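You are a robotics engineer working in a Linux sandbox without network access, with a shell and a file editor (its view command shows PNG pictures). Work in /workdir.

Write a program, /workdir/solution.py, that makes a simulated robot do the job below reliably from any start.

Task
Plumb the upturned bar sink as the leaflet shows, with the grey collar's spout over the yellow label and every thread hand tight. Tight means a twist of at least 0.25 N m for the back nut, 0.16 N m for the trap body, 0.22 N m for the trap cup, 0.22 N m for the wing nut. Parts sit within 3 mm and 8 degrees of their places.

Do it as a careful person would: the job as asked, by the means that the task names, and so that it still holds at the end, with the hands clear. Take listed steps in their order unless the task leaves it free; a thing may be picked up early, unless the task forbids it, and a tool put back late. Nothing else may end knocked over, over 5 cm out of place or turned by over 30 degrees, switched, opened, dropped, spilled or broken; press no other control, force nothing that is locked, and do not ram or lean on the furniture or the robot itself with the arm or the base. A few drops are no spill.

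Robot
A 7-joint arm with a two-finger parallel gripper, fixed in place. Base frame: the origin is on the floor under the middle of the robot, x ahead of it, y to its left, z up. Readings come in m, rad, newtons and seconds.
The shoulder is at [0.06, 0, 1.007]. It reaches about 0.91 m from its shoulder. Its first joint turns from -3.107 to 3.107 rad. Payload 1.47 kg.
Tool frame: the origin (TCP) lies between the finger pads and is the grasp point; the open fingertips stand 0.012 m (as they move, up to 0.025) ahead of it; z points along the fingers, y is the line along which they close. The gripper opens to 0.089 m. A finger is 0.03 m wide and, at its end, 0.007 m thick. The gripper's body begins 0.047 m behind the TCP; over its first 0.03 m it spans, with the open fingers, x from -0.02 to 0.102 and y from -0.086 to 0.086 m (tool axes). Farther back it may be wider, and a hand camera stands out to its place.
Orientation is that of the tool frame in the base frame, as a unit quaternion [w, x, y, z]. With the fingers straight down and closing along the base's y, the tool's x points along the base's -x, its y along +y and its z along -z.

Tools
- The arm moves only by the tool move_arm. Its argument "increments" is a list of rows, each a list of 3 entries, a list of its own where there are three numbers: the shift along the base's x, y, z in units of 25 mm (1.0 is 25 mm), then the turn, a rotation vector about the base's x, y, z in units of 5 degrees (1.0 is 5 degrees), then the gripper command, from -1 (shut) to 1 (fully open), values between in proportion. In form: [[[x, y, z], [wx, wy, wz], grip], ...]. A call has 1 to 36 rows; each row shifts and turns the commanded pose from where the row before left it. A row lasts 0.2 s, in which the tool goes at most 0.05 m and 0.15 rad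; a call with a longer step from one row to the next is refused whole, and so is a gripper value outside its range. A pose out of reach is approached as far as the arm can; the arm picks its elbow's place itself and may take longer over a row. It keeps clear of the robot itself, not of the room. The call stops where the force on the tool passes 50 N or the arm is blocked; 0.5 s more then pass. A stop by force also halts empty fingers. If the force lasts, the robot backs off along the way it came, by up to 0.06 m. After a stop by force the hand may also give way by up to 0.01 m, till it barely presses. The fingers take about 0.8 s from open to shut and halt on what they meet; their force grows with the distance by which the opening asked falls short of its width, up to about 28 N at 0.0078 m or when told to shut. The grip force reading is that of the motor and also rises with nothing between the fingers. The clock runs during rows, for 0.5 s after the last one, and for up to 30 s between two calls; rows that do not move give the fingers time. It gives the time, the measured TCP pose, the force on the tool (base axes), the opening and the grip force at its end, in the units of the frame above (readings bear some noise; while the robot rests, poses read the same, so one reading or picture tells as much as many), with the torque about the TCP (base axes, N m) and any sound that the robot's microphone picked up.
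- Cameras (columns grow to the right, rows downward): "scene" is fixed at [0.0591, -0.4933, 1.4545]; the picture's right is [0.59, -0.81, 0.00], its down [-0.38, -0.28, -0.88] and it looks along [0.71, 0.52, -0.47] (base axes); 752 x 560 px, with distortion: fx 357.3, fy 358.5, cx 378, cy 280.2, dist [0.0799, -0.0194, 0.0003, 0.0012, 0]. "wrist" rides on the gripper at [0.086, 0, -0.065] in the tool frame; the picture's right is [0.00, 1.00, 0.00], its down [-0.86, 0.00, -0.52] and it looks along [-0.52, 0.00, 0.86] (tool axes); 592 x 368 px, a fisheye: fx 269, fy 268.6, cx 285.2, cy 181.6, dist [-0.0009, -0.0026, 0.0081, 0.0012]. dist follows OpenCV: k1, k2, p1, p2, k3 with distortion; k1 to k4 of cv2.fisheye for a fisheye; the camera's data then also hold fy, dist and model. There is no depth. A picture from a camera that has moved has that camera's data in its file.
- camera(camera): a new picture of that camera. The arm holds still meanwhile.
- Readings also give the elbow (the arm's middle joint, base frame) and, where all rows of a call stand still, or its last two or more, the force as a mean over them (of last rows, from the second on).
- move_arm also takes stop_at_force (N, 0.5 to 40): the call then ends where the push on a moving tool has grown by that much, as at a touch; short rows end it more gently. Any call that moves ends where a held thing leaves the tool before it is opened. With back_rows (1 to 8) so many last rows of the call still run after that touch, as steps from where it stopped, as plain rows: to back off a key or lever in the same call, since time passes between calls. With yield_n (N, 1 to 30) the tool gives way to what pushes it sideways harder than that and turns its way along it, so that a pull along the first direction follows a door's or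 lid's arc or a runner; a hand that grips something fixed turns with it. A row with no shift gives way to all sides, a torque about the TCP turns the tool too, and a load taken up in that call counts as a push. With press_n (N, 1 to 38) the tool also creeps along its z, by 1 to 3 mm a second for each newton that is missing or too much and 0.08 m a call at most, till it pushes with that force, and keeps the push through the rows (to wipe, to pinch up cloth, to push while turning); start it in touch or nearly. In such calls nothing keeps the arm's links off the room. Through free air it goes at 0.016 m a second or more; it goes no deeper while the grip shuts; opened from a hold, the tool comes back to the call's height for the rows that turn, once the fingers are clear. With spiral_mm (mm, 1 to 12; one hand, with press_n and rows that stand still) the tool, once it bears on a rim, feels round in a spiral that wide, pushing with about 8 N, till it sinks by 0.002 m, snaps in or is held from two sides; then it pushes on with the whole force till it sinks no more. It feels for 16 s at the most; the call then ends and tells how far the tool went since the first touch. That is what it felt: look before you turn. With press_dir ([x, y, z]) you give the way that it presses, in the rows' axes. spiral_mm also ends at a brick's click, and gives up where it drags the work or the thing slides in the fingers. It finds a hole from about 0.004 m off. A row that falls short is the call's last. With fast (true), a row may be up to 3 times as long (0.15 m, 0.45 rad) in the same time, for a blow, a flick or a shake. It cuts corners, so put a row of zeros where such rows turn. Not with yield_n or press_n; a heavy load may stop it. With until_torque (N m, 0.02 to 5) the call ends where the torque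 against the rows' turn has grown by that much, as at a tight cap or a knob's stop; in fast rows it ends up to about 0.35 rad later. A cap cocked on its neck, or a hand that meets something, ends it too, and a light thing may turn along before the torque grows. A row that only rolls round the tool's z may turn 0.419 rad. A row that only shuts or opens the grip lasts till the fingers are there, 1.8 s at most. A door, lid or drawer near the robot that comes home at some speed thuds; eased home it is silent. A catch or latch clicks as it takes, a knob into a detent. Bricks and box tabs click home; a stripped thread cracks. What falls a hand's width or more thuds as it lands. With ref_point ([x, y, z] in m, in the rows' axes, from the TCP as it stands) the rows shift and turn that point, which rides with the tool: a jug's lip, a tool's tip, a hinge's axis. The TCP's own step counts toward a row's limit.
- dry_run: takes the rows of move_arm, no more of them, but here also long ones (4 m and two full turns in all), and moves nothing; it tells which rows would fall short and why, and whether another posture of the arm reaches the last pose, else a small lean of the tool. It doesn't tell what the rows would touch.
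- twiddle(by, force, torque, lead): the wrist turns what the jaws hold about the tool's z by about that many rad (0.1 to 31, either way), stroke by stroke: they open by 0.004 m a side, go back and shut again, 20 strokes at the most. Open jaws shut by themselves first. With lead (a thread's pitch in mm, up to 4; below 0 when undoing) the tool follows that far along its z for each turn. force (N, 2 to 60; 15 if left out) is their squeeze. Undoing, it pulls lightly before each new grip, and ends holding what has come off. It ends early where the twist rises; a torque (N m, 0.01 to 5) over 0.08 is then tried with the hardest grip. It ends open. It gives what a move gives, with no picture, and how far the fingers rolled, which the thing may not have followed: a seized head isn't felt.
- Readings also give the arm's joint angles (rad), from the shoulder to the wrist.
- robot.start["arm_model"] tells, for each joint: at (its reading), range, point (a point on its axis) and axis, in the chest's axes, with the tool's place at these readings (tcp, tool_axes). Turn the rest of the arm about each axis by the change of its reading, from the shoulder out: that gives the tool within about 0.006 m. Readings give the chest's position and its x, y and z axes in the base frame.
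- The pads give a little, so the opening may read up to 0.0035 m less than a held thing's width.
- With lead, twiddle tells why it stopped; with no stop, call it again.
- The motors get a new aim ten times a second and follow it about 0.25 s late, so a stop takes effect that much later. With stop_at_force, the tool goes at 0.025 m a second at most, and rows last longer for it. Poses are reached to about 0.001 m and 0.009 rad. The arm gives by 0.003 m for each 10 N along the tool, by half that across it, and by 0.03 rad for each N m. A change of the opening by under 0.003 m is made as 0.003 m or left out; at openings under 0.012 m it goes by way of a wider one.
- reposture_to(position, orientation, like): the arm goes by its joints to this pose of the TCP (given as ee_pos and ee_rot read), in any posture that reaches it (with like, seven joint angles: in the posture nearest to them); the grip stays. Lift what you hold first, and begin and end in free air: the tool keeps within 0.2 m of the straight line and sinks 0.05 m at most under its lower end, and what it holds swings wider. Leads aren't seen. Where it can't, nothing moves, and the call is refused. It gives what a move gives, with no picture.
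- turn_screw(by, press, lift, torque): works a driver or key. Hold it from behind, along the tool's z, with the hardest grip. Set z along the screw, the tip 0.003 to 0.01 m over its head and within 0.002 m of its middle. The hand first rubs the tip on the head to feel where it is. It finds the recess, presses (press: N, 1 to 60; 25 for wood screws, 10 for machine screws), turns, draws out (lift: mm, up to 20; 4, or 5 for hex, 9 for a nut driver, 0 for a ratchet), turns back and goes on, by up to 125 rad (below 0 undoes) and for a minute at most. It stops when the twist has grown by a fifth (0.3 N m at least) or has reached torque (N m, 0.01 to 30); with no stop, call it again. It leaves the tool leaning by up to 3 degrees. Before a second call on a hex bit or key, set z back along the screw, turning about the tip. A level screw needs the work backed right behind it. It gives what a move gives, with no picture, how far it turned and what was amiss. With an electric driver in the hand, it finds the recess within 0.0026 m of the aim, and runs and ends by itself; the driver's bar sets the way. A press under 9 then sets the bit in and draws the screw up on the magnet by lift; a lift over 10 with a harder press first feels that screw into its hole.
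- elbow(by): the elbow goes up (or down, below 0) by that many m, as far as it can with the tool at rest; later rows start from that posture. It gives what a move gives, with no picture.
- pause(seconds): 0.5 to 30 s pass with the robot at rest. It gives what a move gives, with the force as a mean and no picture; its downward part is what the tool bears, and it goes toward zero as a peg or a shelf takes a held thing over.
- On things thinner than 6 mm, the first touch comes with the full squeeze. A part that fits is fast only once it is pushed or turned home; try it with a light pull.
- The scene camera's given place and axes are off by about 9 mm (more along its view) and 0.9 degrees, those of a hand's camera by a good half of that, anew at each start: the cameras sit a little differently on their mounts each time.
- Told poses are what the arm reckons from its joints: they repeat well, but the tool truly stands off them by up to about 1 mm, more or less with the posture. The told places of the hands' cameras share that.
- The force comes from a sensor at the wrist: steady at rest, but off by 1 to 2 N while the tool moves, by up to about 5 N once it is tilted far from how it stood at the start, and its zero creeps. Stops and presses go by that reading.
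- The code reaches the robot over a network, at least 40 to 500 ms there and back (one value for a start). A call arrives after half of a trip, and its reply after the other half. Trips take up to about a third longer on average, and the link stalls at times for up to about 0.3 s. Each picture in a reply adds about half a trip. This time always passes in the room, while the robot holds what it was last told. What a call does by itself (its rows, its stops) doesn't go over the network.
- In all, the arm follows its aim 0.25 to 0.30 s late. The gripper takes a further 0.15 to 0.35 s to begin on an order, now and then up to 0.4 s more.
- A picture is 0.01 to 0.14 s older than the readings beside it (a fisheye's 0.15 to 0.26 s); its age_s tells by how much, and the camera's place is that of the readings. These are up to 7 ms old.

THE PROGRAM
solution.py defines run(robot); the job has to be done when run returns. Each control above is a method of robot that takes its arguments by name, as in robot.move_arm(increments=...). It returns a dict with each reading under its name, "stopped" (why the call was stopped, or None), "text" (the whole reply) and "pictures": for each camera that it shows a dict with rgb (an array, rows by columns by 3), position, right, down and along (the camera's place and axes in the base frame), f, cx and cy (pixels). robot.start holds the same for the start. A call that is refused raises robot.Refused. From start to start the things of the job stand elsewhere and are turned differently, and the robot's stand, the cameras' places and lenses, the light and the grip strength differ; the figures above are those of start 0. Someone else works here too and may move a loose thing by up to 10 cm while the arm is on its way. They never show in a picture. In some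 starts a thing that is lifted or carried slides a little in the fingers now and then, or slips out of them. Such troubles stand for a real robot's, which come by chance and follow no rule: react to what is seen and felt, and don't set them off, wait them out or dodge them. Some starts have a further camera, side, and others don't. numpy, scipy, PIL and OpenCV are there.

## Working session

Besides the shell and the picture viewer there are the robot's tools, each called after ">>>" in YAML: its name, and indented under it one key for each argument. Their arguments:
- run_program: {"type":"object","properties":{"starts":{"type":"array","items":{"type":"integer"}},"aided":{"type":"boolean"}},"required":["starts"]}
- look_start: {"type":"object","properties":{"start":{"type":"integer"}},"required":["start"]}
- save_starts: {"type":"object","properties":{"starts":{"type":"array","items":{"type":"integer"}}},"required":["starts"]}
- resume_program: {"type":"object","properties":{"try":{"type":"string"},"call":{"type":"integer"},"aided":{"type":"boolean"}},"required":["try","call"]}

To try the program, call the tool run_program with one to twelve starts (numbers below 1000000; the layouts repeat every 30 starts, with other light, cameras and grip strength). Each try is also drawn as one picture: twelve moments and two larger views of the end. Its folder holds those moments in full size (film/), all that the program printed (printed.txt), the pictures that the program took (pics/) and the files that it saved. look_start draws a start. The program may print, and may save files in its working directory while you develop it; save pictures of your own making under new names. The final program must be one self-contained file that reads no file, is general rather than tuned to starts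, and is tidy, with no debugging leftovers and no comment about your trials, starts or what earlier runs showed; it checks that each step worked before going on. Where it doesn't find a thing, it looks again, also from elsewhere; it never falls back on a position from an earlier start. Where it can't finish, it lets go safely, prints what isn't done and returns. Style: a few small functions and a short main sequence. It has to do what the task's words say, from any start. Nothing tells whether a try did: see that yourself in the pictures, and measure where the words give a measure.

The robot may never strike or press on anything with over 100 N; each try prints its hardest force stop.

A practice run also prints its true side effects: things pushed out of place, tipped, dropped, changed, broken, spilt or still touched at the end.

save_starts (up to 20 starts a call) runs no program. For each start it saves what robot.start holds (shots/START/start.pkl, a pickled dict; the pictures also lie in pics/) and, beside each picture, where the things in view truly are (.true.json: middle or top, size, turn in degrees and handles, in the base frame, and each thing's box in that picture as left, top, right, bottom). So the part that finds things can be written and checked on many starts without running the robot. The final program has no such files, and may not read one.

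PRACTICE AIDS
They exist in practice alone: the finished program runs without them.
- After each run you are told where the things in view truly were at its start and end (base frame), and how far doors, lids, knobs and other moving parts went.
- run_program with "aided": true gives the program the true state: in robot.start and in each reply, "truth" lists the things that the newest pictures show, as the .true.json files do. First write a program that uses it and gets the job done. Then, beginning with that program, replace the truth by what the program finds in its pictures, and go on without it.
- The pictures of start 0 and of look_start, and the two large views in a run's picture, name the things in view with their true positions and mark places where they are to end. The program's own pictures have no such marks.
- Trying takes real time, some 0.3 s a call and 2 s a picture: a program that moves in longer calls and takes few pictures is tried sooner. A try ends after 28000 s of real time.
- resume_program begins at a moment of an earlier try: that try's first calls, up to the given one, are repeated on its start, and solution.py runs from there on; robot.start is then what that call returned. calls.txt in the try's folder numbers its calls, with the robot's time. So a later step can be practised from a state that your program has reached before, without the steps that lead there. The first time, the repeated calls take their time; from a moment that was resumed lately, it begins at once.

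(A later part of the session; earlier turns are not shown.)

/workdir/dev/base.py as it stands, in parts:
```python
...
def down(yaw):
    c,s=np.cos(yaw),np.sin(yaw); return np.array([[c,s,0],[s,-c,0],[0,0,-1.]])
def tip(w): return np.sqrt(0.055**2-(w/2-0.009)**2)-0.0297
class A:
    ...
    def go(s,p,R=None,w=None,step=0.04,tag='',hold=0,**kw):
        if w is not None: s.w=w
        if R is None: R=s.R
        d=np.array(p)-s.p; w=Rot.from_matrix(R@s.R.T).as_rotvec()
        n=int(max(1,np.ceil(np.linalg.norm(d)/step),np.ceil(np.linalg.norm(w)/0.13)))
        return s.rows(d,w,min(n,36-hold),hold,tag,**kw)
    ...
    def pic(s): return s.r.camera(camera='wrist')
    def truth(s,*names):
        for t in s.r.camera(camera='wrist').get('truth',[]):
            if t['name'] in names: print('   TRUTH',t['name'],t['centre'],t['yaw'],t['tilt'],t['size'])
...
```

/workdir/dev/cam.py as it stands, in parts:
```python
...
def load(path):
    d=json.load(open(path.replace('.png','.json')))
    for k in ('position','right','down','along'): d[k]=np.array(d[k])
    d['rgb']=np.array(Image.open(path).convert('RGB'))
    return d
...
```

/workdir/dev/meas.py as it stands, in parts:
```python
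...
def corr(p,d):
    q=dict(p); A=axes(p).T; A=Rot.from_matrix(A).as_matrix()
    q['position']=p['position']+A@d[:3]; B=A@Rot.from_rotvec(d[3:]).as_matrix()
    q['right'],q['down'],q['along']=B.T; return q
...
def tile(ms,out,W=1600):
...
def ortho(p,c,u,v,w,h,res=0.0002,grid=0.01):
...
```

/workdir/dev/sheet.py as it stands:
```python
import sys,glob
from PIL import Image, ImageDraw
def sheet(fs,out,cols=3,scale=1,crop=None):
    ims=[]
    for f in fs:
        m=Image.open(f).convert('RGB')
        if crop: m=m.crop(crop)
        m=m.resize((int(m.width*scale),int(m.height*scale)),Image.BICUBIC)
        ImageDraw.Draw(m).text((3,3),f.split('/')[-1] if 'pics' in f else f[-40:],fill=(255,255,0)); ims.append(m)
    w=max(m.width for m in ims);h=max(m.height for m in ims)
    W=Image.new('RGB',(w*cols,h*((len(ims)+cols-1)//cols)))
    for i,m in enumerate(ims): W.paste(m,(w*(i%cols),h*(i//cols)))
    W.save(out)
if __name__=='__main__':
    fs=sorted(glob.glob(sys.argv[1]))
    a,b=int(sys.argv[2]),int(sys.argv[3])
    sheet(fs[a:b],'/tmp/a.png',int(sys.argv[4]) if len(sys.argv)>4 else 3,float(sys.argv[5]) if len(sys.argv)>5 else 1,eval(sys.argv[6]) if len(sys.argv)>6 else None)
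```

View /workdir/start0/pics/000_scene.png

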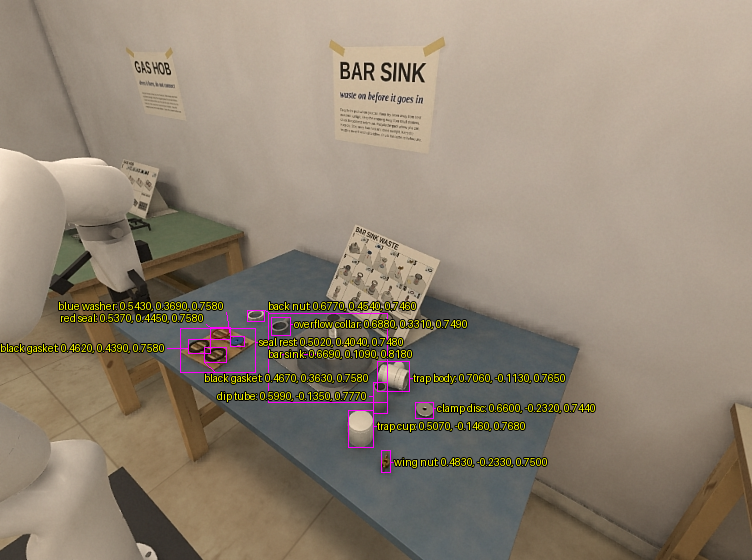

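```bash
cd /workdir; cat runs/013_start1/printed.txt; ls runs/013_start1 runs/013_start1/pics; python3 dev/sheet.py 'runs/013_start1/pics/*wrist.png' 0 20 4 0.8
```

```text
grip t=11.4 p=[0.4022, 0.5377, 0.7763] yaw=1.554 F=[0.1, 0.3, 0.2] T=[-0.03, 0.0, 0.0] o=0.0484 g=1.3 j7=-0.36  mean force: [-0.1, 0.04, 0.3]
up t=13.1 p=[0.4019, 0.537, 0.7999] yaw=1.554 F=[0.2, 0.0, -0.4] T=[0.0, 0.03, 0.0] o=0.0484 g=0.8 j7=-0.367 
   TRUTH black gasket [0.402, 0.536, 0.782] -91.0 0 [0.058, 0.058, 0.005]
   TRUTH black gasket [0.4, 0.461, 0.758] -91.0 0 [0.058, 0.058, 0.005]
   TRUTH black gasket [0.472, 0.273, 0.907] -135.0 0 [0.058, 0.058, 0.005]
   TRUTH black gasket [0.4, 0.461, 0.758] -91.0 0 [0.058, 0.058, 0.005]
down t=22.0 p=[0.4721, 0.2727, 0.916] yaw=0.799 F=[-0.7, 0.6, 0.7] T=[0.04, 0.06, 0.01] o=0.0488 g=2.1 j7=-0.187 
   TRUTH black gasket [0.472, 0.272, 0.898] -134.0 1 [0.058, 0.058, 0.005]
   TRUTH black gasket [0.4, 0.461, 0.758] -91.0 0 [0.058, 0.058, 0.005]
grip t=24.0 p=[0.4724, 0.2726, 0.9162] yaw=0.799 F=[0.1, 0.0, -0.2] T=[0.01, 0.01, 0.0] o=0.0624 g=0.2 j7=-0.187  mean force: [-0.06, 0.03, -0.03]
   TRUTH black gasket [0.472, 0.273, 0.89] -134.0 24 [0.058, 0.058, 0.005]
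   TRUTH black gasket [0.4, 0.461, 0.758] -91.0 0 [0.058, 0.058, 0.005]
   TRUTH black gasket [0.472, 0.273, 0.89] -134.0 24 [0.058, 0.058, 0.005]
   TRUTH black gasket [0.4, 0.461, 0.758] -91.0 0 [0.058, 0.058, 0.005]
push t=28.6 p=[0.4731, 0.2728, 0.9218] yaw=0.801 F=[0.4, -0.1, -0.1] T=[0.0, 0.07, 0.0] o=0.0484 g=0.1 j7=-0.19 stopped in row 5: the force on the tool changed by as much as was asked; the commanded pose now lies
   TRUTH black gasket [0.473, 0.273, 0.894] -134.0 3 [0.058, 0.058, 0.005]
   TRUTH black gasket [0.4, 0.461, 0.758] -91.0 0 [0.058, 0.058, 0.005]
   TRUTH bar sink [0.474, 0.238, 0.818] -89.0 0 [0.3, 0.23, 0.156]
   TRUTH black gasket [0.473, 0.273, 0.894] -134.0 3 [0.058, 0.058, 0.005]
   TRUTH black gasket [0.4, 0.461, 0.758] -91.0 0 [0.058, 0.058, 0.005]
grip t=37.2 p=[0.4002, 0.4619, 0.7765] yaw=1.554 F=[0.2, 0.0, -0.2] T=[0.0, 0.02, 0.0] o=0.0488 g=0.4 j7=-0.417  mean force: [0.11, 0.01, -0.16]
up t=38.8 p=[0.4, 0.4613, 0.7998] yaw=1.554 F=[0.0, 0.0, 0.0] T=[-0.01, 0.01, 0.0] o=0.0488 g=0.1 j7=-0.429 
   TRUTH black gasket [0.473, 0.273, 0.894] -134.0 3 [0.058, 0.058, 0.005]
   TRUTH black gasket [0.4, 0.46, 0.782] -91.0 0 [0.058, 0.058, 0.005]
   TRUTH black gasket [0.473, 0.273, 0.894] -134.0 3 [0.058, 0.058, 0.005]
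   TRUTH black gasket [0.401, 0.462, 0.758] -91.0 0 [0.058, 0.058, 0.005]
down t=45.6 p=[0.4751, 0.2734, 0.9191] yaw=0.795 F=[-0.7, -0.9, 5.1] T=[-0.12, -0.04, -0.03] o=0.0488 g=1.2 j7=-0.176 
   TRUTH black gasket [0.473, 0.273, 0.894] -134.0 2 [0.058, 0.058, 0.005]
   TRUTH black gasket [0.401, 0.462, 0.758] -91.0 0 [0.058, 0.058, 0.005]
grip t=48.0 p=[0.4747, 0.2737, 0.9193] yaw=0.795 F=[0.2, 0.4, 0.1] T=[-0.06, 0.02, 0.0] o=0.0624 g=0.0 j7=-0.175  mean force: [0.09, 0.2, 0.23]
   TRUTH black gasket [0.473, 0.273, 0.894] -134.0 2 [0.058, 0.058, 0.005]
   TRUTH black gasket [0.401, 0.462, 0.758] -91.0 0 [0.058, 0.058, 0.005]
   TRUTH black gasket [0.473, 0.273, 0.894] -134.0 2 [0.058, 0.058, 0.005]
   TRUTH black gasket [0.401, 0.462, 0.758] -91.0 0 [0.058, 0.058, 0.005]
push t=52.9 p=[0.4728, 0.2733, 0.9194] yaw=0.795 F=[0.1, 0.1, 0.2] T=[-0.01, 0.04, 0.0] o=0.0484 g=0.1 j7=-0.173 stopped in row 6: the force on the tool changed by as much as was asked; the commanded pose now lies
   TRUTH black gasket [0.473, 0.273, 0.893] -134.0 1 [0.058, 0.058, 0.005]
   TRUTH black gasket [0.401, 0.462, 0.758] -91.0 0 [0.058, 0.058, 0.005]
   TRUTH bar sink [0.474, 0.238, 0.818] -89.0 0 [0.3, 0.23, 0.156]
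   TRUTH black gasket [0.473, 0.273, 0.893] -134.0 1 [0.058, 0.058, 0.005]
   TRUTH black gasket [0.401, 0.462, 0.758] -91.0 0 [0.058, 0.058, 0.005]
runs/013_start1:
calls.txt
film
film.png
pics
printed.txt
solution.py

runs/013_start1/pics:
000_scene.json
000_scene.png
000_wrist.json
000_wrist.png
008_wrist.json
008_wrist.png
010_wrist.json
010_wrist.png
015_wrist.json
015_wrist.png
017_wrist.json
017_wrist.png
020_wrist.json
020_wrist.png
023_wrist.json
023_wrist.png
025_wrist.json
025_wrist.png
028_wrist.json
028_wrist.png
034_wrist.json
034_wrist.png
036_wrist.json
036_wrist.png
041_wrist.json
041_wrist.png
043_wrist.json
043_wrist.png
046_wrist.json
046_wrist.png
049_wrist.json
049_wrist.png
052_wrist.json
052_wrist.png
054_wrist.json
054_wrist.png
```

View /tmp/a.png

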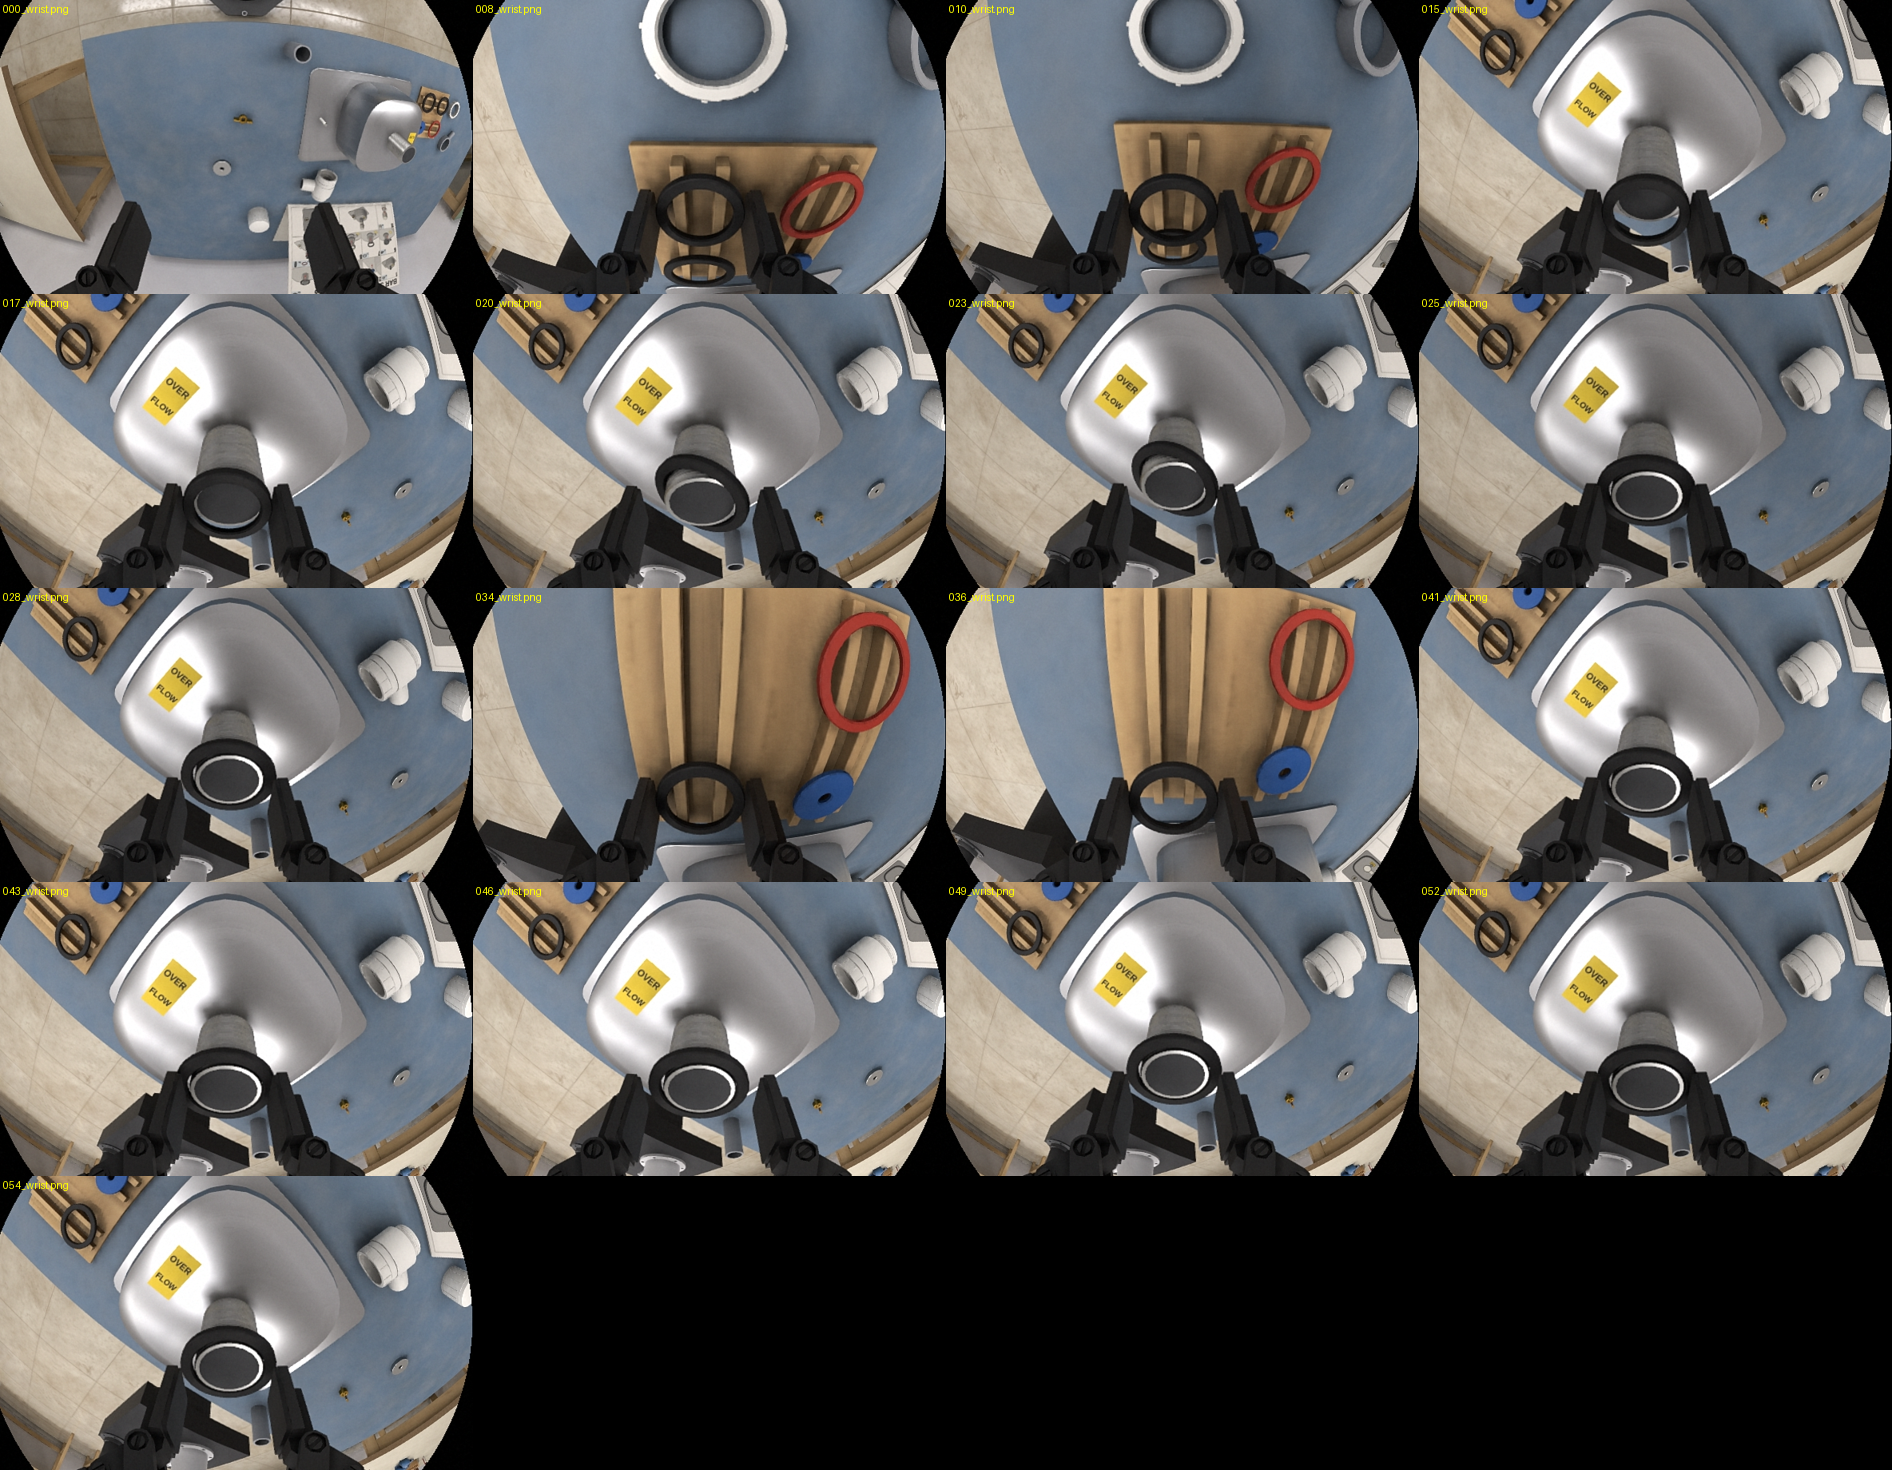

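```bash
cd /workdir/dev; cat > t.py <<'E'
from meas import *
D=np.load('d1b.npy'); L=lambda n: corr(load(f'../runs/013_start1/pics/{n:03d}_wrist.png'),D)
ms=[]
c,s=np.cos(.8),np.sin(.8)
for n,z in ((15,0.9095),(17,0.9005),(20,0.896),(25,0.896),(43,0.896),(46,0.896),(52,0.896),(54,0.896)):
    m=ortho(L(n),[0.4727,0.2729,z],[s,-c,0],[c,s,0],0.04,0.04,0.0002)
    ms.append((255*(m/255.)**0.6).astype(np.uint8))
tile(ms,'/tmp/a.png',1650)
E
python3 t.py
```

```text
(no output)
```

View /tmp/a.png

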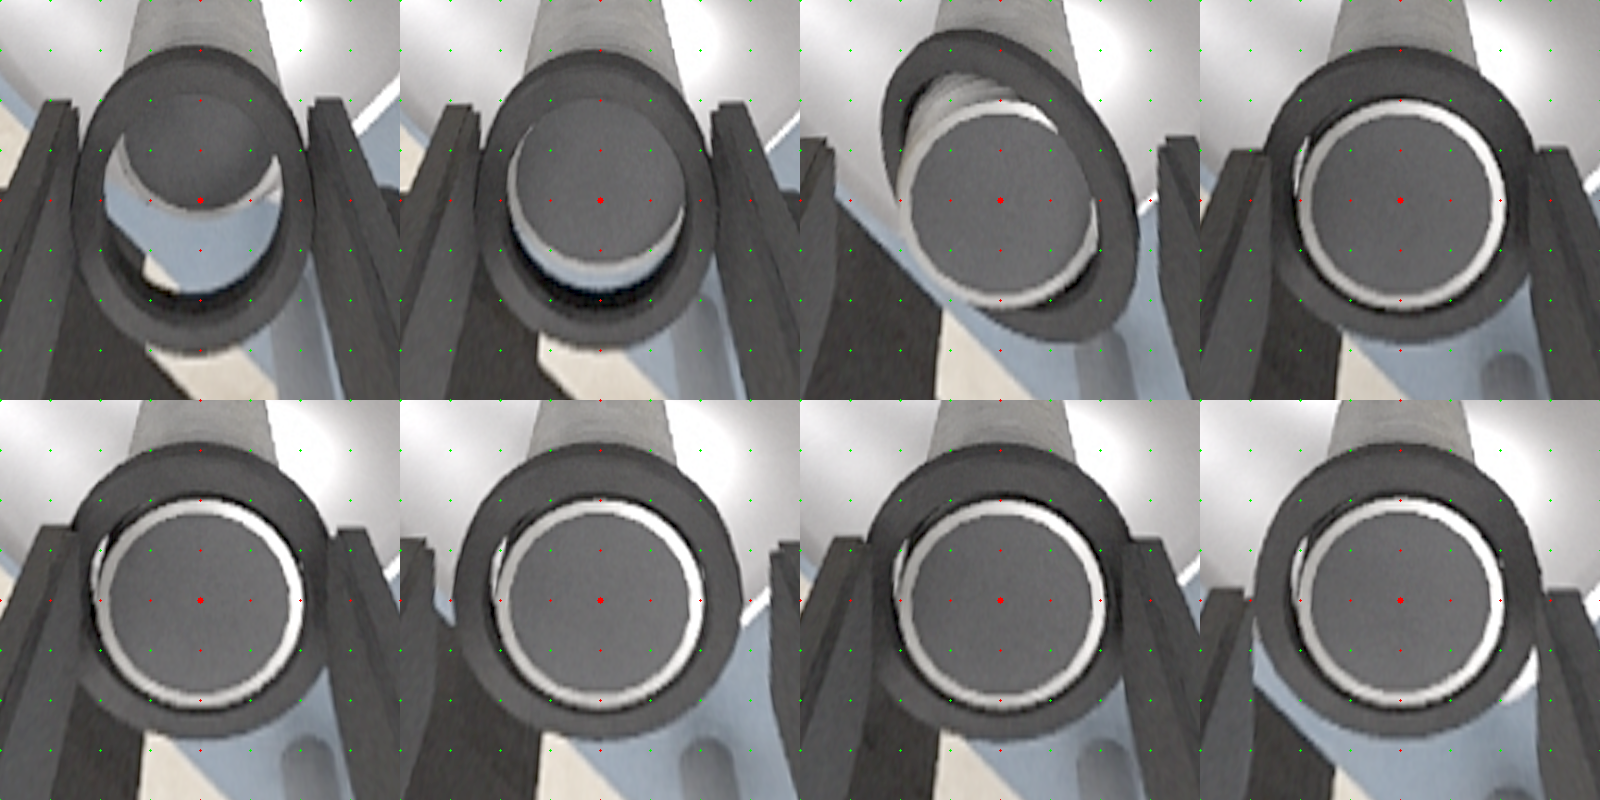

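```bash
cd /workdir; cat runs/013_start1/calls.txt | cut -c1-150 | tail -32; cat dev/base.py > solution.py; cat >> solution.py <<'E'
def run(robot):
    a=A(robot,w=0.048)
    tail=np.array([0.4727,0.2729])
    a.go([*tail,0.925],w=0.051,hold=2,tag='above')
    for f in (5,10,15,25):
        a.z(0.846+tip(0.051),step=0.003,stop_at_force=f,tag='push %d'%f); a.truth('black gasket')
    a.z(0.93,step=0.02); a.truth('black gasket','bar sink')
E
```

```text
14 22.2 s camera
15 24.0 s move_arm
16 24.2 s camera
17 25.3 s move_arm
18 26.6 s move_arm
19 26.8 s camera
20 28.6 s move_arm
21 28.7 s camera
22 29.8 s move_arm
23 30.0 s camera
24 32.1 s move_arm
25 34.1 s move_arm
26 35.4 s move_arm
27 37.2 s move_arm
28 37.4 s camera
29 38.8 s move_arm
30 39.0 s camera
31 40.6 s move_arm
32 42.6 s move_arm
33 43.5 s move_arm
34 43.7 s camera
35 45.6 s move_arm
36 45.8 s camera
37 48.0 s move_arm
38 48.2 s camera
39 49.2 s move_arm
40 50.7 s move_arm
41 51.0 s camera
42 52.9 s move_arm
43 53.1 s camera
44 54.1 s move_arm
45 54.3 s camera
```

>>> resume_program:
  try: "013_start1"
  call: 28
  aided: true

```text
start 1: the program ran to its end; ended at 52 s after 11 calls; force stops 0; side effects: none; picture: runs/014_start1/film.png
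truly, at the start (base frame, m): bar sink middle [0.474, 0.238, 0.818], turned -89.0 degrees; black gasket middle [0.402, 0.537, 0.758], turned -91.0 degrees; overflow collar middle [0.52, 0.653, 0.749], turned -38.0 degrees; black gasket middle [0.4, 0.461, 0.758], turned -91.0 degrees; dip tube middle [0.329, 0.042, 0.777], turned -28.0 degrees; red seal middle [0.478, 0.535, 0.758], turned -91.0 degrees; blue washer middle [0.476, 0.459, 0.758], turned -91.0 degrees; clamp disc middle [0.608, -0.094, 0.744], turned -147.0 degrees; back nut middle [0.41, 0.627, 0.746], turned -99.0 degrees; trap body middle [0.653, 0.155, 0.765], turned -93.0 degrees; trap cup middle [0.782, 0.008, 0.768], turned 150.0 degrees; wing nut middle [0.479, -0.048, 0.75], turned 82.0 degrees
truly, at the end (base frame, m): bar sink middle [0.474, 0.225, 0.818], turned -89.0 degrees; black gasket middle [0.468, 0.257, 0.89], turned -161.0 degrees; overflow collar middle [0.52, 0.653, 0.749], turned -38.0 degrees; black gasket middle [0.433, 0.422, 0.753], turned -103.0 degrees; dip tube middle [0.329, 0.042, 0.777], turned -28.0 degrees; red seal middle [0.478, 0.535, 0.758], turned -91.0 degrees; blue washer middle [0.476, 0.459, 0.758], turned -91.0 degrees; clamp disc middle [0.608, -0.094, 0.744], turned -147.0 degrees; back nut middle [0.41, 0.627, 0.746], turned -99.0 degrees; trap body middle [0.653, 0.155, 0.765], turned -93.0 degrees; trap cup middle [0.782, 0.008, 0.768], turned 150.0 degrees; wing nut middle [0.479, -0.048, 0.75], turned 82.0 degrees; seal rest middle [0.439, 0.498, 0.748], turned -91.0 degrees; waste leaflet middle [0.858, 0.294, 0.873], turned -95.0 degrees
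above t=40.0 p=[0.4724, 0.2731, 0.9245] yaw=1.554 F=[0.1, 0.0, 0.1] T=[0.01, 0.02, 0.0] o=0.0516 g=0.0 j7=-0.925  mean force: [-0.25, -0.24, 0.32]
push 5 t=42.4 p=[0.4726, 0.2727, 0.9066] yaw=1.554 F=[-0.2, -0.3, 0.6] T=[-0.02, 0.06, 0.01] o=0.0516 g=0.4 j7=-0.918 stopped in row 8: the force on the tool changed by as much as was asked; the commanded pose now lies
   TRUTH black gasket [0.469, 0.258, 0.891] -157.0 37 [0.058, 0.058, 0.005]
   TRUTH black gasket [0.433, 0.422, 0.753] -103.0 21 [0.058, 0.058, 0.005]
push 10 t=44.4 p=[0.4716, 0.274, 0.902] yaw=1.554 F=[-2.8, -0.4, 1.3] T=[0.03, 0.1, -0.01] o=0.052 g=1.3 j7=-0.913 stopped in row 5: the force on the tool changed by as much as was asked; the commanded pose now lies
   TRUTH black gasket [0.469, 0.258, 0.891] -157.0 37 [0.058, 0.058, 0.005]
   TRUTH black gasket [0.433, 0.422, 0.753] -103.0 21 [0.058, 0.058, 0.005]
push 15 t=47.8 p=[0.4711, 0.2731, 0.869] yaw=1.554 F=[-4.5, 0.5, 2.7] T=[-0.04, 0.05, -0.05] o=0.0524 g=2.8 j7=-0.892 
   TRUTH black gasket [0.469, 0.258, 0.891] -157.0 38 [0.058, 0.058, 0.005]
   TRUTH black gasket [0.433, 0.422, 0.753] -103.0 21 [0.058, 0.058, 0.005]
push 25 t=49.1 p=[0.4711, 0.273, 0.8689] yaw=1.554 F=[-4.0, 0.3, 2.7] T=[-0.02, 0.09, -0.05] o=0.0524 g=1.9 j7=-0.892  mean force: [-4.16, 0.42, 2.61]
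   TRUTH black gasket [0.469, 0.258, 0.891] -157.0 38 [0.058, 0.058, 0.005]
   TRUTH black gasket [0.433, 0.422, 0.753] -103.0 21 [0.058, 0.058, 0.005]
   TRUTH bar sink [0.474, 0.225, 0.818] -89.0 0 [0.3, 0.23, 0.156]
   TRUTH black gasket [0.468, 0.257, 0.89] -161.0 46 [0.058, 0.058, 0.005]
   TRUTH black gasket [0.433, 0.422, 0.753] -103.0 21 [0.058, 0.058, 0.005]
```

>>> resume_program:
  try: "013_start1"
  call: 23
  aided: true

```text
start 1: the program ran to its end; ended at 44 s after 11 calls; force stops 0; side effects: none; picture: runs/015_start1/film.png
truly, at the start (base frame, m): bar sink middle [0.474, 0.238, 0.818], turned -89.0 degrees; black gasket middle [0.402, 0.537, 0.758], turned -91.0 degrees; overflow collar middle [0.52, 0.653, 0.749], turned -38.0 degrees; black gasket middle [0.4, 0.461, 0.758], turned -91.0 degrees; dip tube middle [0.329, 0.042, 0.777], turned -28.0 degrees; red seal middle [0.478, 0.535, 0.758], turned -91.0 degrees; blue washer middle [0.476, 0.459, 0.758], turned -91.0 degrees; clamp disc middle [0.608, -0.094, 0.744], turned -147.0 degrees; back nut middle [0.41, 0.627, 0.746], turned -99.0 degrees; trap body middle [0.653, 0.155, 0.765], turned -93.0 degrees; trap cup middle [0.782, 0.008, 0.768], turned 150.0 degrees; wing nut middle [0.479, -0.048, 0.75], turned 82.0 degrees
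truly, at the end (base frame, m): bar sink middle [0.474, 0.238, 0.818], turned -89.0 degrees; black gasket middle [0.474, 0.273, 0.856], turned -134.0 degrees; overflow collar middle [0.52, 0.653, 0.749], turned -38.0 degrees; black gasket middle [0.4, 0.461, 0.758], turned -91.0 degrees; dip tube middle [0.329, 0.042, 0.777], turned -28.0 degrees; red seal middle [0.478, 0.535, 0.758], turned -91.0 degrees; blue washer middle [0.476, 0.459, 0.758], turned -91.0 degrees; clamp disc middle [0.608, -0.094, 0.744], turned -147.0 degrees; back nut middle [0.41, 0.627, 0.746], turned -99.0 degrees; trap body middle [0.653, 0.155, 0.765], turned -93.0 degrees; trap cup middle [0.782, 0.008, 0.768], turned 150.0 degrees; wing nut middle [0.479, -0.048, 0.75], turned 82.0 degrees; seal rest middle [0.439, 0.498, 0.748], turned -91.0 degrees; waste leaflet middle [0.858, 0.294, 0.873], turned -95.0 degrees
above t=31.4 p=[0.4728, 0.2731, 0.9251] yaw=0.799 F=[0.1, -0.1, -0.1] T=[0.02, 0.01, 0.0] o=0.0512 g=0.0 j7=-0.19  mean force: [0.18, 0.03, 0.04]
push 5 t=33.4 p=[0.4734, 0.2732, 0.9186] yaw=0.799 F=[-0.6, 0.2, 1.2] T=[0.02, 0.02, 0.01] o=0.0512 g=0.0 j7=-0.187 stopped in row 5: the force on the tool changed by as much as was asked; the commanded pose now lies
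   TRUTH black gasket [0.473, 0.273, 0.893] -134.0 1 [0.058, 0.058, 0.005]
   TRUTH black gasket [0.4, 0.461, 0.758] -91.0 0 [0.058, 0.058, 0.005]
push 10 t=35.2 p=[0.474, 0.2728, 0.9178] yaw=0.797 F=[-0.9, 0.4, 1.6] T=[-0.07, -0.01, -0.02] o=0.0512 g=0.1 j7=-0.185 stopped in row 4: the force on the tool changed by as much as was asked; the commanded pose now lies
   TRUTH black gasket [0.473, 0.273, 0.893] -134.0 1 [0.058, 0.058, 0.005]
   TRUTH black gasket [0.4, 0.461, 0.758] -91.0 0 [0.058, 0.058, 0.005]
push 15 t=37.4 p=[0.4734, 0.2728, 0.9142] yaw=0.797 F=[-0.4, 0.2, 0.1] T=[-0.03, -0.03, 0.0] o=0.0512 g=0.0 j7=-0.18 stopped in row 6: the force on the tool changed by as much as was asked; the commanded pose now lies
   TRUTH black gasket [0.474, 0.273, 0.887] -134.0 3 [0.058, 0.058, 0.005]
   TRUTH black gasket [0.4, 0.461, 0.758] -91.0 0 [0.058, 0.058, 0.005]
push 25 t=41.7 p=[0.4742, 0.2724, 0.8806] yaw=0.797 F=[-5.4, -5.7, 18.4] T=[-0.22, 0.2, 0.0] o=0.0528 g=5.0 j7=-0.164 
   TRUTH black gasket [0.474, 0.273, 0.856] -134.0 4 [0.058, 0.058, 0.005]
   TRUTH black gasket [0.4, 0.461, 0.758] -91.0 0 [0.058, 0.058, 0.005]
   TRUTH bar sink [0.474, 0.238, 0.818] -89.0 0 [0.3, 0.23, 0.156]
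   TRUTH black gasket [0.474, 0.273, 0.856] -134.0 3 [0.058, 0.058, 0.005]
   TRUTH black gasket [0.4, 0.461, 0.758] -91.0 0 [0.058, 0.058, 0.005]
```

```bash
cd /workdir/dev; cat > t.py <<'E'
from meas import *
D=np.load('d1b.npy'); L=lambda n: corr(load(f'../runs/013_start1/pics/{n:03d}_wrist.png'),D)
ms=[]
c,s=np.cos(1.555),np.sin(1.555)
for n,p in ((8,[0.402,0.5375,0.761]),(10,[0.402,0.537,0.7845]),(34,[0.4005,0.4615,0.761]),(36,[0.4005,0.4615,0.7845])):
    m=ortho(L(n),p,[s,-c,0],[c,s,0],0.04,0.04,0.0002)
    ms.append((255*(m/255.)**0.6).astype(np.uint8))
tile(ms,'/tmp/a.png',1650)
E
python3 t.py; cat ../runs/012_start1/printed.txt | cut -c1-200; tail -22 ../runs/012_start1/solution.py;  cat ../runs/011_start1/printed.txt | cut -c1-200; tail -22 ../runs/011_start1/solution.py
```

```text
grip t=13.4 p=[0.4026, 0.5378, 0.7758] yaw=1.554 F=[0.3, -0.2, 0.6] T=[0.02, 0.04, 0.0] o=0.0552 g=0.9 j7=-0.36  mean force: [0.1, -0.08, 0.16]
grip t=16.0 p=[0.4023, 0.5375, 0.7746] yaw=1.554 F=[0.1, 0.0, 0.0] T=[-0.01, 0.01, 0.0] o=0.0532 g=1.1 j7=-0.36  mean force: [0.11, -0.02, 0.36]
grip t=18.2 p=[0.4023, 0.5376, 0.7748] yaw=1.554 F=[0.1, -0.1, 0.1] T=[0.02, 0.0, 0.0] o=0.0496 g=1.4 j7=-0.36  mean force: [0.06, -0.02, 0.1]
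grip t=20.2 p=[0.4025, 0.5376, 0.7753] yaw=1.554 F=[0.2, 0.4, 1.1] T=[-0.02, 0.01, 0.01] o=0.0408 g=2.3 j7=-0.36  mean force: [0.05, 0.0, 0.86]
grip t=22.4 p=[0.4024, 0.5376, 0.7755] yaw=1.554 F=[0.3, 0.2, -0.1] T=[0.1, -0.02, 0.03] o=0.0296 g=27.3 j7=-0.36  mean force: [0.17, 0.09, 0.82]
grip t=24.7 p=[0.4025, 0.5377, 0.7755] yaw=1.554 F=[0.2, 0.0, 0.1] T=[0.01, 0.03, 0.0] o=0.0684 g=0.1 j7=-0.36  mean force: [0.15, -0.03, -0.04]
grip t=26.7 p=[0.4025, 0.5377, 0.7755] yaw=1.554 F=[0.3, 0.1, -0.1] T=[-0.03, 0.05, 0.01] o=0.054 g=0.9 j7=-0.36  mean force: [0.18, -0.02, 0.02]
up t=28.1 p=[0.4022, 0.5376, 0.8002] yaw=1.554 F=[0.3, 0.2, -0.2] T=[-0.03, 0.05, 0.0] o=0.054 g=0.6 j7=-0.367 
   TRUTH black gasket [0.402, 0.537, 0.778] -91.0 0 [0.058, 0.058, 0.005]
   TRUTH black gasket [0.401, 0.461, 0.758] -91.0 0 [0.058, 0.058, 0.005]
   TRUTH black gasket [0.402, 0.537, 0.758] -91.0 0 [0.058, 0.058, 0.005]
   TRUTH black gasket [0.401, 0.461, 0.758] -91.0 0 [0.058, 0.058, 0.005]
down t=42.4 p=[0.4725, 0.2733, 0.8623] yaw=0.797 F=[0.0, 0.2, 0.5] T=[-0.04, 0.01, 0.0] o=0.0536 g=0.1 j7=-0.166 stopped in row 32: the force on the tool changed by as much as was asked; the commanded
   TRUTH black gasket [0.402, 0.537, 0.758] -91.0 0 [0.058, 0.058, 0.005]
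   TRUTH black gasket [0.401, 0.461, 0.758] -91.0 0 [0.058, 0.058, 0.005]
grip t=44.4 p=[0.4724, 0.2733, 0.8623] yaw=0.797 F=[-0.2, 0.3, -0.2] T=[-0.04, -0.03, 0.01] o=0.0684 g=0.0 j7=-0.166  mean force: [0.09, 0.16, 0.04]
   TRUTH bar sink [0.474, 0.238, 0.818] -89.0 0 [0.3, 0.23, 0.156]
   TRUTH black gasket [0.402, 0.537, 0.758] -91.0 0 [0.058, 0.058, 0.005]
   TRUTH black gasket [0.401, 0.461, 0.758] -91.0 0 [0.058, 0.058, 0.005]
    def pic(s): return s.r.camera(camera='wrist')
    def truth(s,*names):
        for t in s.r.camera(camera='wrist').get('truth',[]):
            if t['name'] in names: print('   TRUTH',t['name'],t['centre'],t['yaw'],t['tilt'],t['size'])
    def via(s,p,yaw,z=0.95,w=None):
        if s.p[2]<z: s.z(z)
        y0=np.arctan2(s.R[1,0],s.R[0,0])
        if abs(yaw-y0)>2.5: s.go([*(s.p[:2]+p[:2])/2,z],down((y0+yaw)/2),w)
        s.go([p[0],p[1],z],down(yaw),w); s.go(p,step=0.025)
def run(robot):
    a=A(robot)
    Z=np.array([0,0,1.]); O=np.zeros(3); tail=np.array([0.4727,0.2729])
    a.rep([0.45,0.3,1.0],down(0),[0.4,-0.3,0,1.8,0,1.5,0.4])
    a.via([0.402,0.5375,0.80],1.555,w=0.068)
    a.z(0.754+tip(0.058),step=0.01); a.pic()
    for w in (0.055,0.052,0.049,0.04,0.0):
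        a.grip(w); a.pic()
    a.grip(0.068); a.pic(); a.grip(0.054)
    a.z(0.80,step=0.01,tag='up'); a.truth('black gasket')
    a.via([*tail,0.925],0.8); a.truth('black gasket')
    a.z(0.841+tip(0.058),step=0.002,stop_at_force=3,tag='down'); a.truth('black gasket')
    a.grip(0.068); a.z(0.93,step=0.02); a.truth('black gasket','bar sink')
in t=346.5 p=[0.4756, 0.1277, 0.7936] yaw=0.683 F=[-0.1, -0.1, -0.1] T=[0.01, -0.03, 0.01] o=0.0128 g=0.0 j7=-0.635 
more t=347.4 p=[0.4756, 0.1275, 0.7938] yaw=0.526 F=[-0.1, 0.3, -0.2] T=[-0.05, -0.02, 0.01] o=0.0128 g=0.0 j7=-0.49 
more t=348.4 p=[0.4756, 0.1275, 0.7938] yaw=0.378 F=[-0.1, 0.2, -0.8] T=[-0.04, -0.04, 0.02] o=0.0132 g=0.9 j7=-0.353 
more t=349.4 p=[0.4756, 0.1275, 0.7938] yaw=0.226 F=[0.1, -0.1, -0.5] T=[-0.06, 0.02, 0.04] o=0.0136 g=1.2 j7=-0.213 
more t=350.3 p=[0.4756, 0.1275, 0.7938] yaw=0.082 F=[-0.1, 0.5, 0.0] T=[-0.02, 0.01, 0.04] o=0.0136 g=1.1 j7=-0.099 
more t=351.2 p=[0.4756, 0.1275, 0.7938] yaw=-0.068 F=[0.2, 0.7, -0.5] T=[-0.08, 0.02, 0.04] o=0.0136 g=0.7 j7=0.038 
more t=352.2 p=[0.4755, 0.1275, 0.7938] yaw=-0.216 F=[0.1, 0.4, -0.3] T=[-0.1, 0.0, 0.04] o=0.0136 g=1.1 j7=0.171 
more t=353.2 p=[0.4755, 0.1275, 0.7938] yaw=-0.368 F=[-0.3, 0.3, -0.3] T=[-0.05, -0.04, 0.04] o=0.0136 g=1.1 j7=0.309 
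more t=354.1 p=[0.4755, 0.1275, 0.7938] yaw=-0.522 F=[-0.2, 0.7, -0.5] T=[-0.06, 0.01, 0.04] o=0.0136 g=1.1 j7=0.447 
more t=355.1 p=[0.4753, 0.1276, 0.7938] yaw=-0.673 F=[-0.2, 0.4, -0.6] T=[-0.05, -0.02, 0.04] o=0.0136 g=0.9 j7=0.56 
more t=356.0 p=[0.4753, 0.1277, 0.7938] yaw=-0.821 F=[-0.2, 0.9, -0.3] T=[-0.07, -0.03, 0.03] o=0.0136 g=1.6 j7=0.691 
more t=356.9 p=[0.4753, 0.1277, 0.7938] yaw=-0.968 F=[-0.3, 0.9, -0.7] T=[-0.05, -0.01, 0.04] o=0.0136 g=1.3 j7=0.822 
more t=357.9 p=[0.4753, 0.1278, 0.7938] yaw=-1.117 F=[0.2, 0.3, -0.4] T=[-0.05, 0.0, 0.04] o=0.0136 g=1.3 j7=0.953 
more t=358.8 p=[0.4755, 0.1279, 0.7938] yaw=-1.270 F=[0.1, 0.7, 0.0] T=[-0.08, 0.05, 0.04] o=0.0136 g=1.5 j7=1.089 
more t=359.8 p=[0.4756, 0.1279, 0.7938] yaw=-1.421 F=[0.0, 0.6, -0.7] T=[-0.07, -0.01, 0.05] o=0.0136 g=1.1 j7=1.22 
more t=360.7 p=[0.4756, 0.1279, 0.7939] yaw=-1.568 F=[0.2, 0.1, -0.4] T=[-0.04, -0.02, 0.04] o=0.0132 g=1.2 j7=1.335 
more t=361.7 p=[0.4756, 0.128, 0.7939] yaw=-1.714 F=[0.2, 0.4, -0.2] T=[-0.06, -0.04, 0.05] o=0.0136 g=0.9 j7=1.461 
more t=362.7 p=[0.4757, 0.1281, 0.7939] yaw=-1.867 F=[-0.1, 1.2, -0.3] T=[-0.07, 0.03, 0.08] o=0.014 g=2.4 j7=1.599 
more t=364.2 p=[0.4757, 0.1281, 0.7939] yaw=-2.017 F=[-0.3, 0.4, -0.6] T=[-0.06, -0.05, 0.0] o=0.0204 g=0.1 j7=1.73 
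more t=366.4 p=[0.4756, 0.1278, 0.7936] yaw=-2.165 F=[0.1, 0.4, -0.3] T=[-0.06, 0.0, 0.01] o=0.0132 g=0.0 j7=1.862 
more t=367.9 p=[0.4758, 0.128, 0.7937] yaw=-2.304 F=[0.1, 0.1, -0.2] T=[-0.04, -0.02, 0.47] o=0.0156 g=11.5 j7=1.974 
   TRUTH wing nut [0.476, 0.128, 0.767] 69.0 0 [0.04, 0.018, 0.02]
fin t=369.2 p=[0.4758, 0.128, 0.7937] yaw=-2.333 F=[0.2, -0.4, -0.3] T=[0.08, -0.04, 0.53] o=0.0156 g=15.4 j7=2.0 
   TRUTH bar sink [0.474, 0.238, 0.818] -89.0 0 [0.3, 0.23, 0.156]
   TRUTH blue washer [0.476, 0.128, 0.746] 91.0 0 [0.042, 0.042, 0.004]
   TRUTH clamp disc [0.476, 0.128, 0.752] -179.0 0 [0.044, 0.044, 0.009]
   TRUTH wing nut [0.476, 0.128, 0.767] 67.0 0 [0.04, 0.018, 0.02]
   TRUTH bar sink [0.474, 0.238, 0.818] -89.0 0 [0.3, 0.23, 0.156]
   TRUTH wing nut [0.476, 0.128, 0.767] 67.0 0 [0.04, 0.018, 0.02]
grip t=386.6 p=[0.4006, 0.5387, 0.7752] yaw=1.559 F=[0.0, 0.7, -0.3] T=[-0.11, 0.0, 0.01] o=0.0564 g=0.6 j7=-0.82  mean force: [0.03, 0.45, -0.18]
up t=388.2 p=[0.4008, 0.5385, 0.8] yaw=1.559 F=[-0.2, 0.5, -0.4] T=[-0.07, -0.03, 0.0] o=0.056 g=0.1 j7=-0.822 
   TRUTH black gasket [0.4, 0.537, 0.758] -92.0 0 [0.058, 0.058, 0.005]
   TRUTH black gasket [0.4, 0.461, 0.758] -91.0 0 [0.058, 0.058, 0.005]
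  err [ 0.7 -0.9  0. ] [-4. -2. -1.]
  err [ 0.5 -0.4 -0.1] [ 3.  3. -1.]
  err [ 0.1  0.2 -0.2] [-4. -2. -4.]
   TRUTH black gasket [0.4, 0.537, 0.758] -92.0 0 [0.058, 0.058, 0.005]
   TRUTH black gasket [0.4, 0.461, 0.758] -91.0 0 [0.058, 0.058, 0.005]
down t=402.9 p=[0.4727, 0.2732, 0.8621] yaw=0.804 F=[-0.3, 0.6, 1.7] T=[-0.1, -0.03, 0.0] o=0.056 g=0.2 j7=-0.464 
   TRUTH black gasket [0.4, 0.537, 0.758] -92.0 0 [0.058, 0.058, 0.005]
   TRUTH black gasket [0.4, 0.461, 0.758] -91.0 0 [0.058, 0.058, 0.005]
grip t=405.2 p=[0.4728, 0.2732, 0.8609] yaw=0.804 F=[0.2, 0.3, 0.0] T=[-0.05, 0.02, 0.01] o=0.068 g=0.1 j7=-0.466  mean force: [0.03, 0.54, 0.47]
   TRUTH bar sink [0.474, 0.238, 0.818] -89.0 0 [0.3, 0.23, 0.156]
   TRUTH black gasket [0.4, 0.537, 0.758] -92.0 0 [0.058, 0.058, 0.005]
   TRUTH black gasket [0.4, 0.461, 0.758] -91.0 0 [0.058, 0.058, 0.005]
    Z=np.array([0,0,1.]); O=np.zeros(3); stud=np.array([0.476,0.1277]); tail=np.array([0.4727,0.2729])
    a.z(0.83); z=0.795; y0=np.radians(39)
    for k in range(3):
        a.go([*stud,z+0.012],down(y0),w=0.013); a.go([*stud,z],step=0.006,tag='in')
        for i in range(23):
            a.rows(O,-Z*0.15,1,0,'more')
            if abs(a.s['torque'][2])>0.1: break
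        a.truth('wing nut')
        if abs(a.s['torque'][2])>0.1: break
        a.z(z+0.012); a.go([*stud,z+0.012],down(y0-1.5))
    for i in range(24):
        a.rows(O,-Z*0.03,1,0,'fin')
        if abs(a.s['torque'][2])>0.36: break
    a.truth('wing nut','bar sink','blue washer','clamp disc')
    a.rows(O,Z*0.2,2); a.z(0.83); a.truth('wing nut','bar sink')
    a.via([0.402,0.5375,0.80],1.555,w=0.068)
    a.z(0.754+tip(0.058),step=0.01); a.pic()
    a.grip(0.056); a.pic()
    a.z(0.80,step=0.01,tag='up'); a.truth('black gasket')
    a.via([*tail,0.925],0.8); a.fine(); a.truth('black gasket')
    a.z(0.841+tip(0.058),step=0.002,stop_at_force=3,tag='down'); a.truth('black gasket')
    a.grip(0.068); a.z(0.93,step=0.02); a.truth('black gasket','bar sink')
```

View /tmp/a.png

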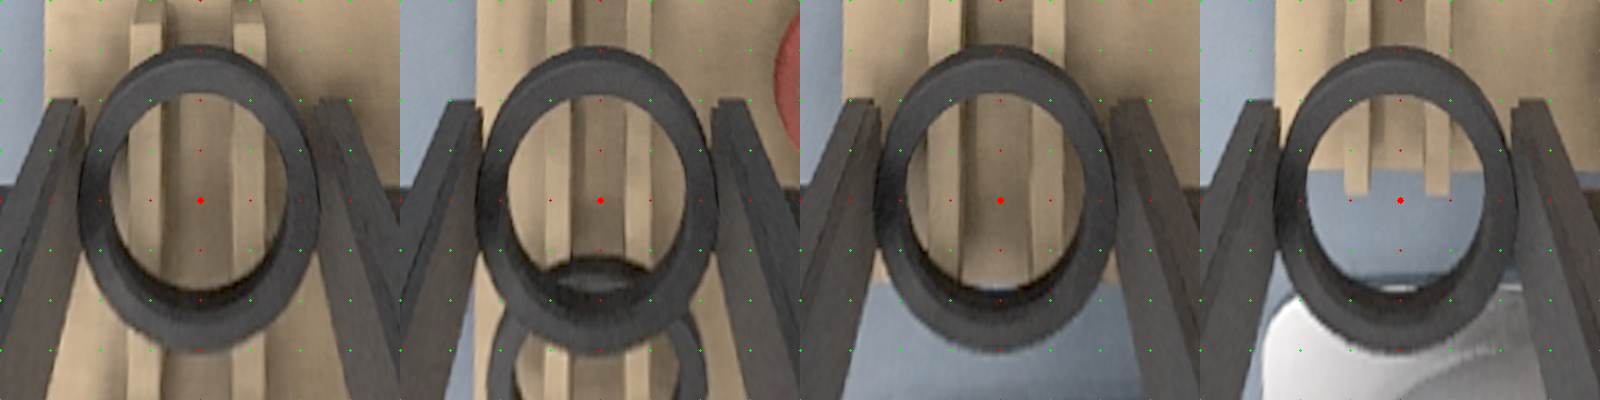

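```bash
cd /workdir; tail -4 runs/015_start1/calls.txt; cat >> dev/base.py <<'E'
Z=np.array([0,0,1.]); O=np.zeros(3)
def tilted(yaw,t): return down(yaw)@Rot.from_rotvec([0,t,0]).as_matrix()
def corner(c,R,w,z=0.7415):
    """TCP such that the fingers' lowest corner stands at c"""
    return np.array([c[0],c[1],z])-R[:,2]*tip(w)+R[:,0]*0.015
E
cat dev/base.py > solution.py; cat >> solution.py <<'E'
def run(robot):
    a=A(robot,w=0.051)
    tail=np.array([0.4727,0.2729])
    a.go([*tail,0.93],down(0.8),w=0.051)
    a.z(0.89,step=0.02)
    a.z(0.84+tip(0.051)-0.008,step=0.003,stop_at_force=30,hold=2,tag='push'); a.truth('black gasket')
    a.z(0.93,step=0.02); a.truth('black gasket','bar sink')
    # collar, tilted
    c=np.array([0.52,0.653]); y=np.arctan2(c[1],c[0]-0.06); R=tilted(y,np.radians(30))
    p=corner(c,R,0.056)
    a.go(p+[0,0,0.17]-R[:,0]*[0.1,0.1,0],R,w=0.075); a.go(p+[0,0,0.06],tag='above'); a.pic()
    a.go(p,step=0.01,tag='at'); a.pic()
E
```

```text
31 41.7 s move_arm
32 41.8 s camera
33 43.1 s move_arm
34 43.4 s camera
```

>>> resume_program:
  try: "015_start1"
  call: 34
  aided: true

```text
start 1: the program ran to its end; ended at 59 s after 11 calls; force stops 0; side effects: waste collar is still touched; picture: runs/016_start1/film.png
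truly, at the start (base frame, m): bar sink middle [0.474, 0.238, 0.818], turned -89.0 degrees; black gasket middle [0.402, 0.537, 0.758], turned -91.0 degrees; overflow collar middle [0.52, 0.653, 0.749], turned -38.0 degrees; black gasket middle [0.4, 0.461, 0.758], turned -91.0 degrees; dip tube middle [0.329, 0.042, 0.777], turned -28.0 degrees; red seal middle [0.478, 0.535, 0.758], turned -91.0 degrees; blue washer middle [0.476, 0.459, 0.758], turned -91.0 degrees; clamp disc middle [0.608, -0.094, 0.744], turned -147.0 degrees; back nut middle [0.41, 0.627, 0.746], turned -99.0 degrees; trap body middle [0.653, 0.155, 0.765], turned -93.0 degrees; trap cup middle [0.782, 0.008, 0.768], turned 150.0 degrees; wing nut middle [0.479, -0.048, 0.75], turned 82.0 degrees
truly, at the end (base frame, m): bar sink middle [0.47, 0.254, 0.818], turned -88.0 degrees; black gasket middle [0.47, 0.289, 0.842], turned -133.0 degrees; overflow collar middle [0.522, 0.654, 0.749], turned -38.0 degrees; black gasket middle [0.4, 0.461, 0.758], turned -91.0 degrees; dip tube middle [0.329, 0.042, 0.777], turned -28.0 degrees; red seal middle [0.478, 0.535, 0.758], turned -91.0 degrees; clamp disc middle [0.608, -0.094, 0.744], turned -147.0 degrees; back nut middle [0.41, 0.627, 0.746], turned -99.0 degrees; trap body middle [0.653, 0.155, 0.765], turned -93.0 degrees; trap cup middle [0.782, 0.008, 0.768], turned 150.0 degrees; seal rest middle [0.439, 0.498, 0.748], turned -91.0 degrees
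push t=49.3 p=[0.4734, 0.2729, 0.867] yaw=0.797 F=[-7.2, -6.1, 20.6] T=[-0.1, 0.21, 0.0] o=0.0532 g=6.2 j7=-0.159  mean force: [-7.39, -6.47, 21.21]
   TRUTH black gasket [0.474, 0.273, 0.843] -134.0 0 [0.058, 0.058, 0.005]
   TRUTH black gasket [0.4, 0.461, 0.758] -91.0 0 [0.058, 0.058, 0.005]
   TRUTH bar sink [0.474, 0.238, 0.818] -89.0 0 [0.3, 0.23, 0.156]
   TRUTH black gasket [0.474, 0.273, 0.842] -134.0 0 [0.058, 0.058, 0.005]
   TRUTH black gasket [0.4, 0.461, 0.758] -91.0 0 [0.058, 0.058, 0.005]
above t=56.6 p=[0.5222, 0.6553, 0.8287] yaw=0.957 F=[0.7, 1.2, 0.2] T=[-0.16, 0.11, -0.02] o=0.0748 g=0.0 j7=0.166 
at t=58.8 p=[0.5243, 0.6562, 0.7796] yaw=0.957 F=[-0.2, 0.1, 9.9] T=[-0.29, 0.03, -0.07] o=0.076 g=3.1 j7=0.18
```

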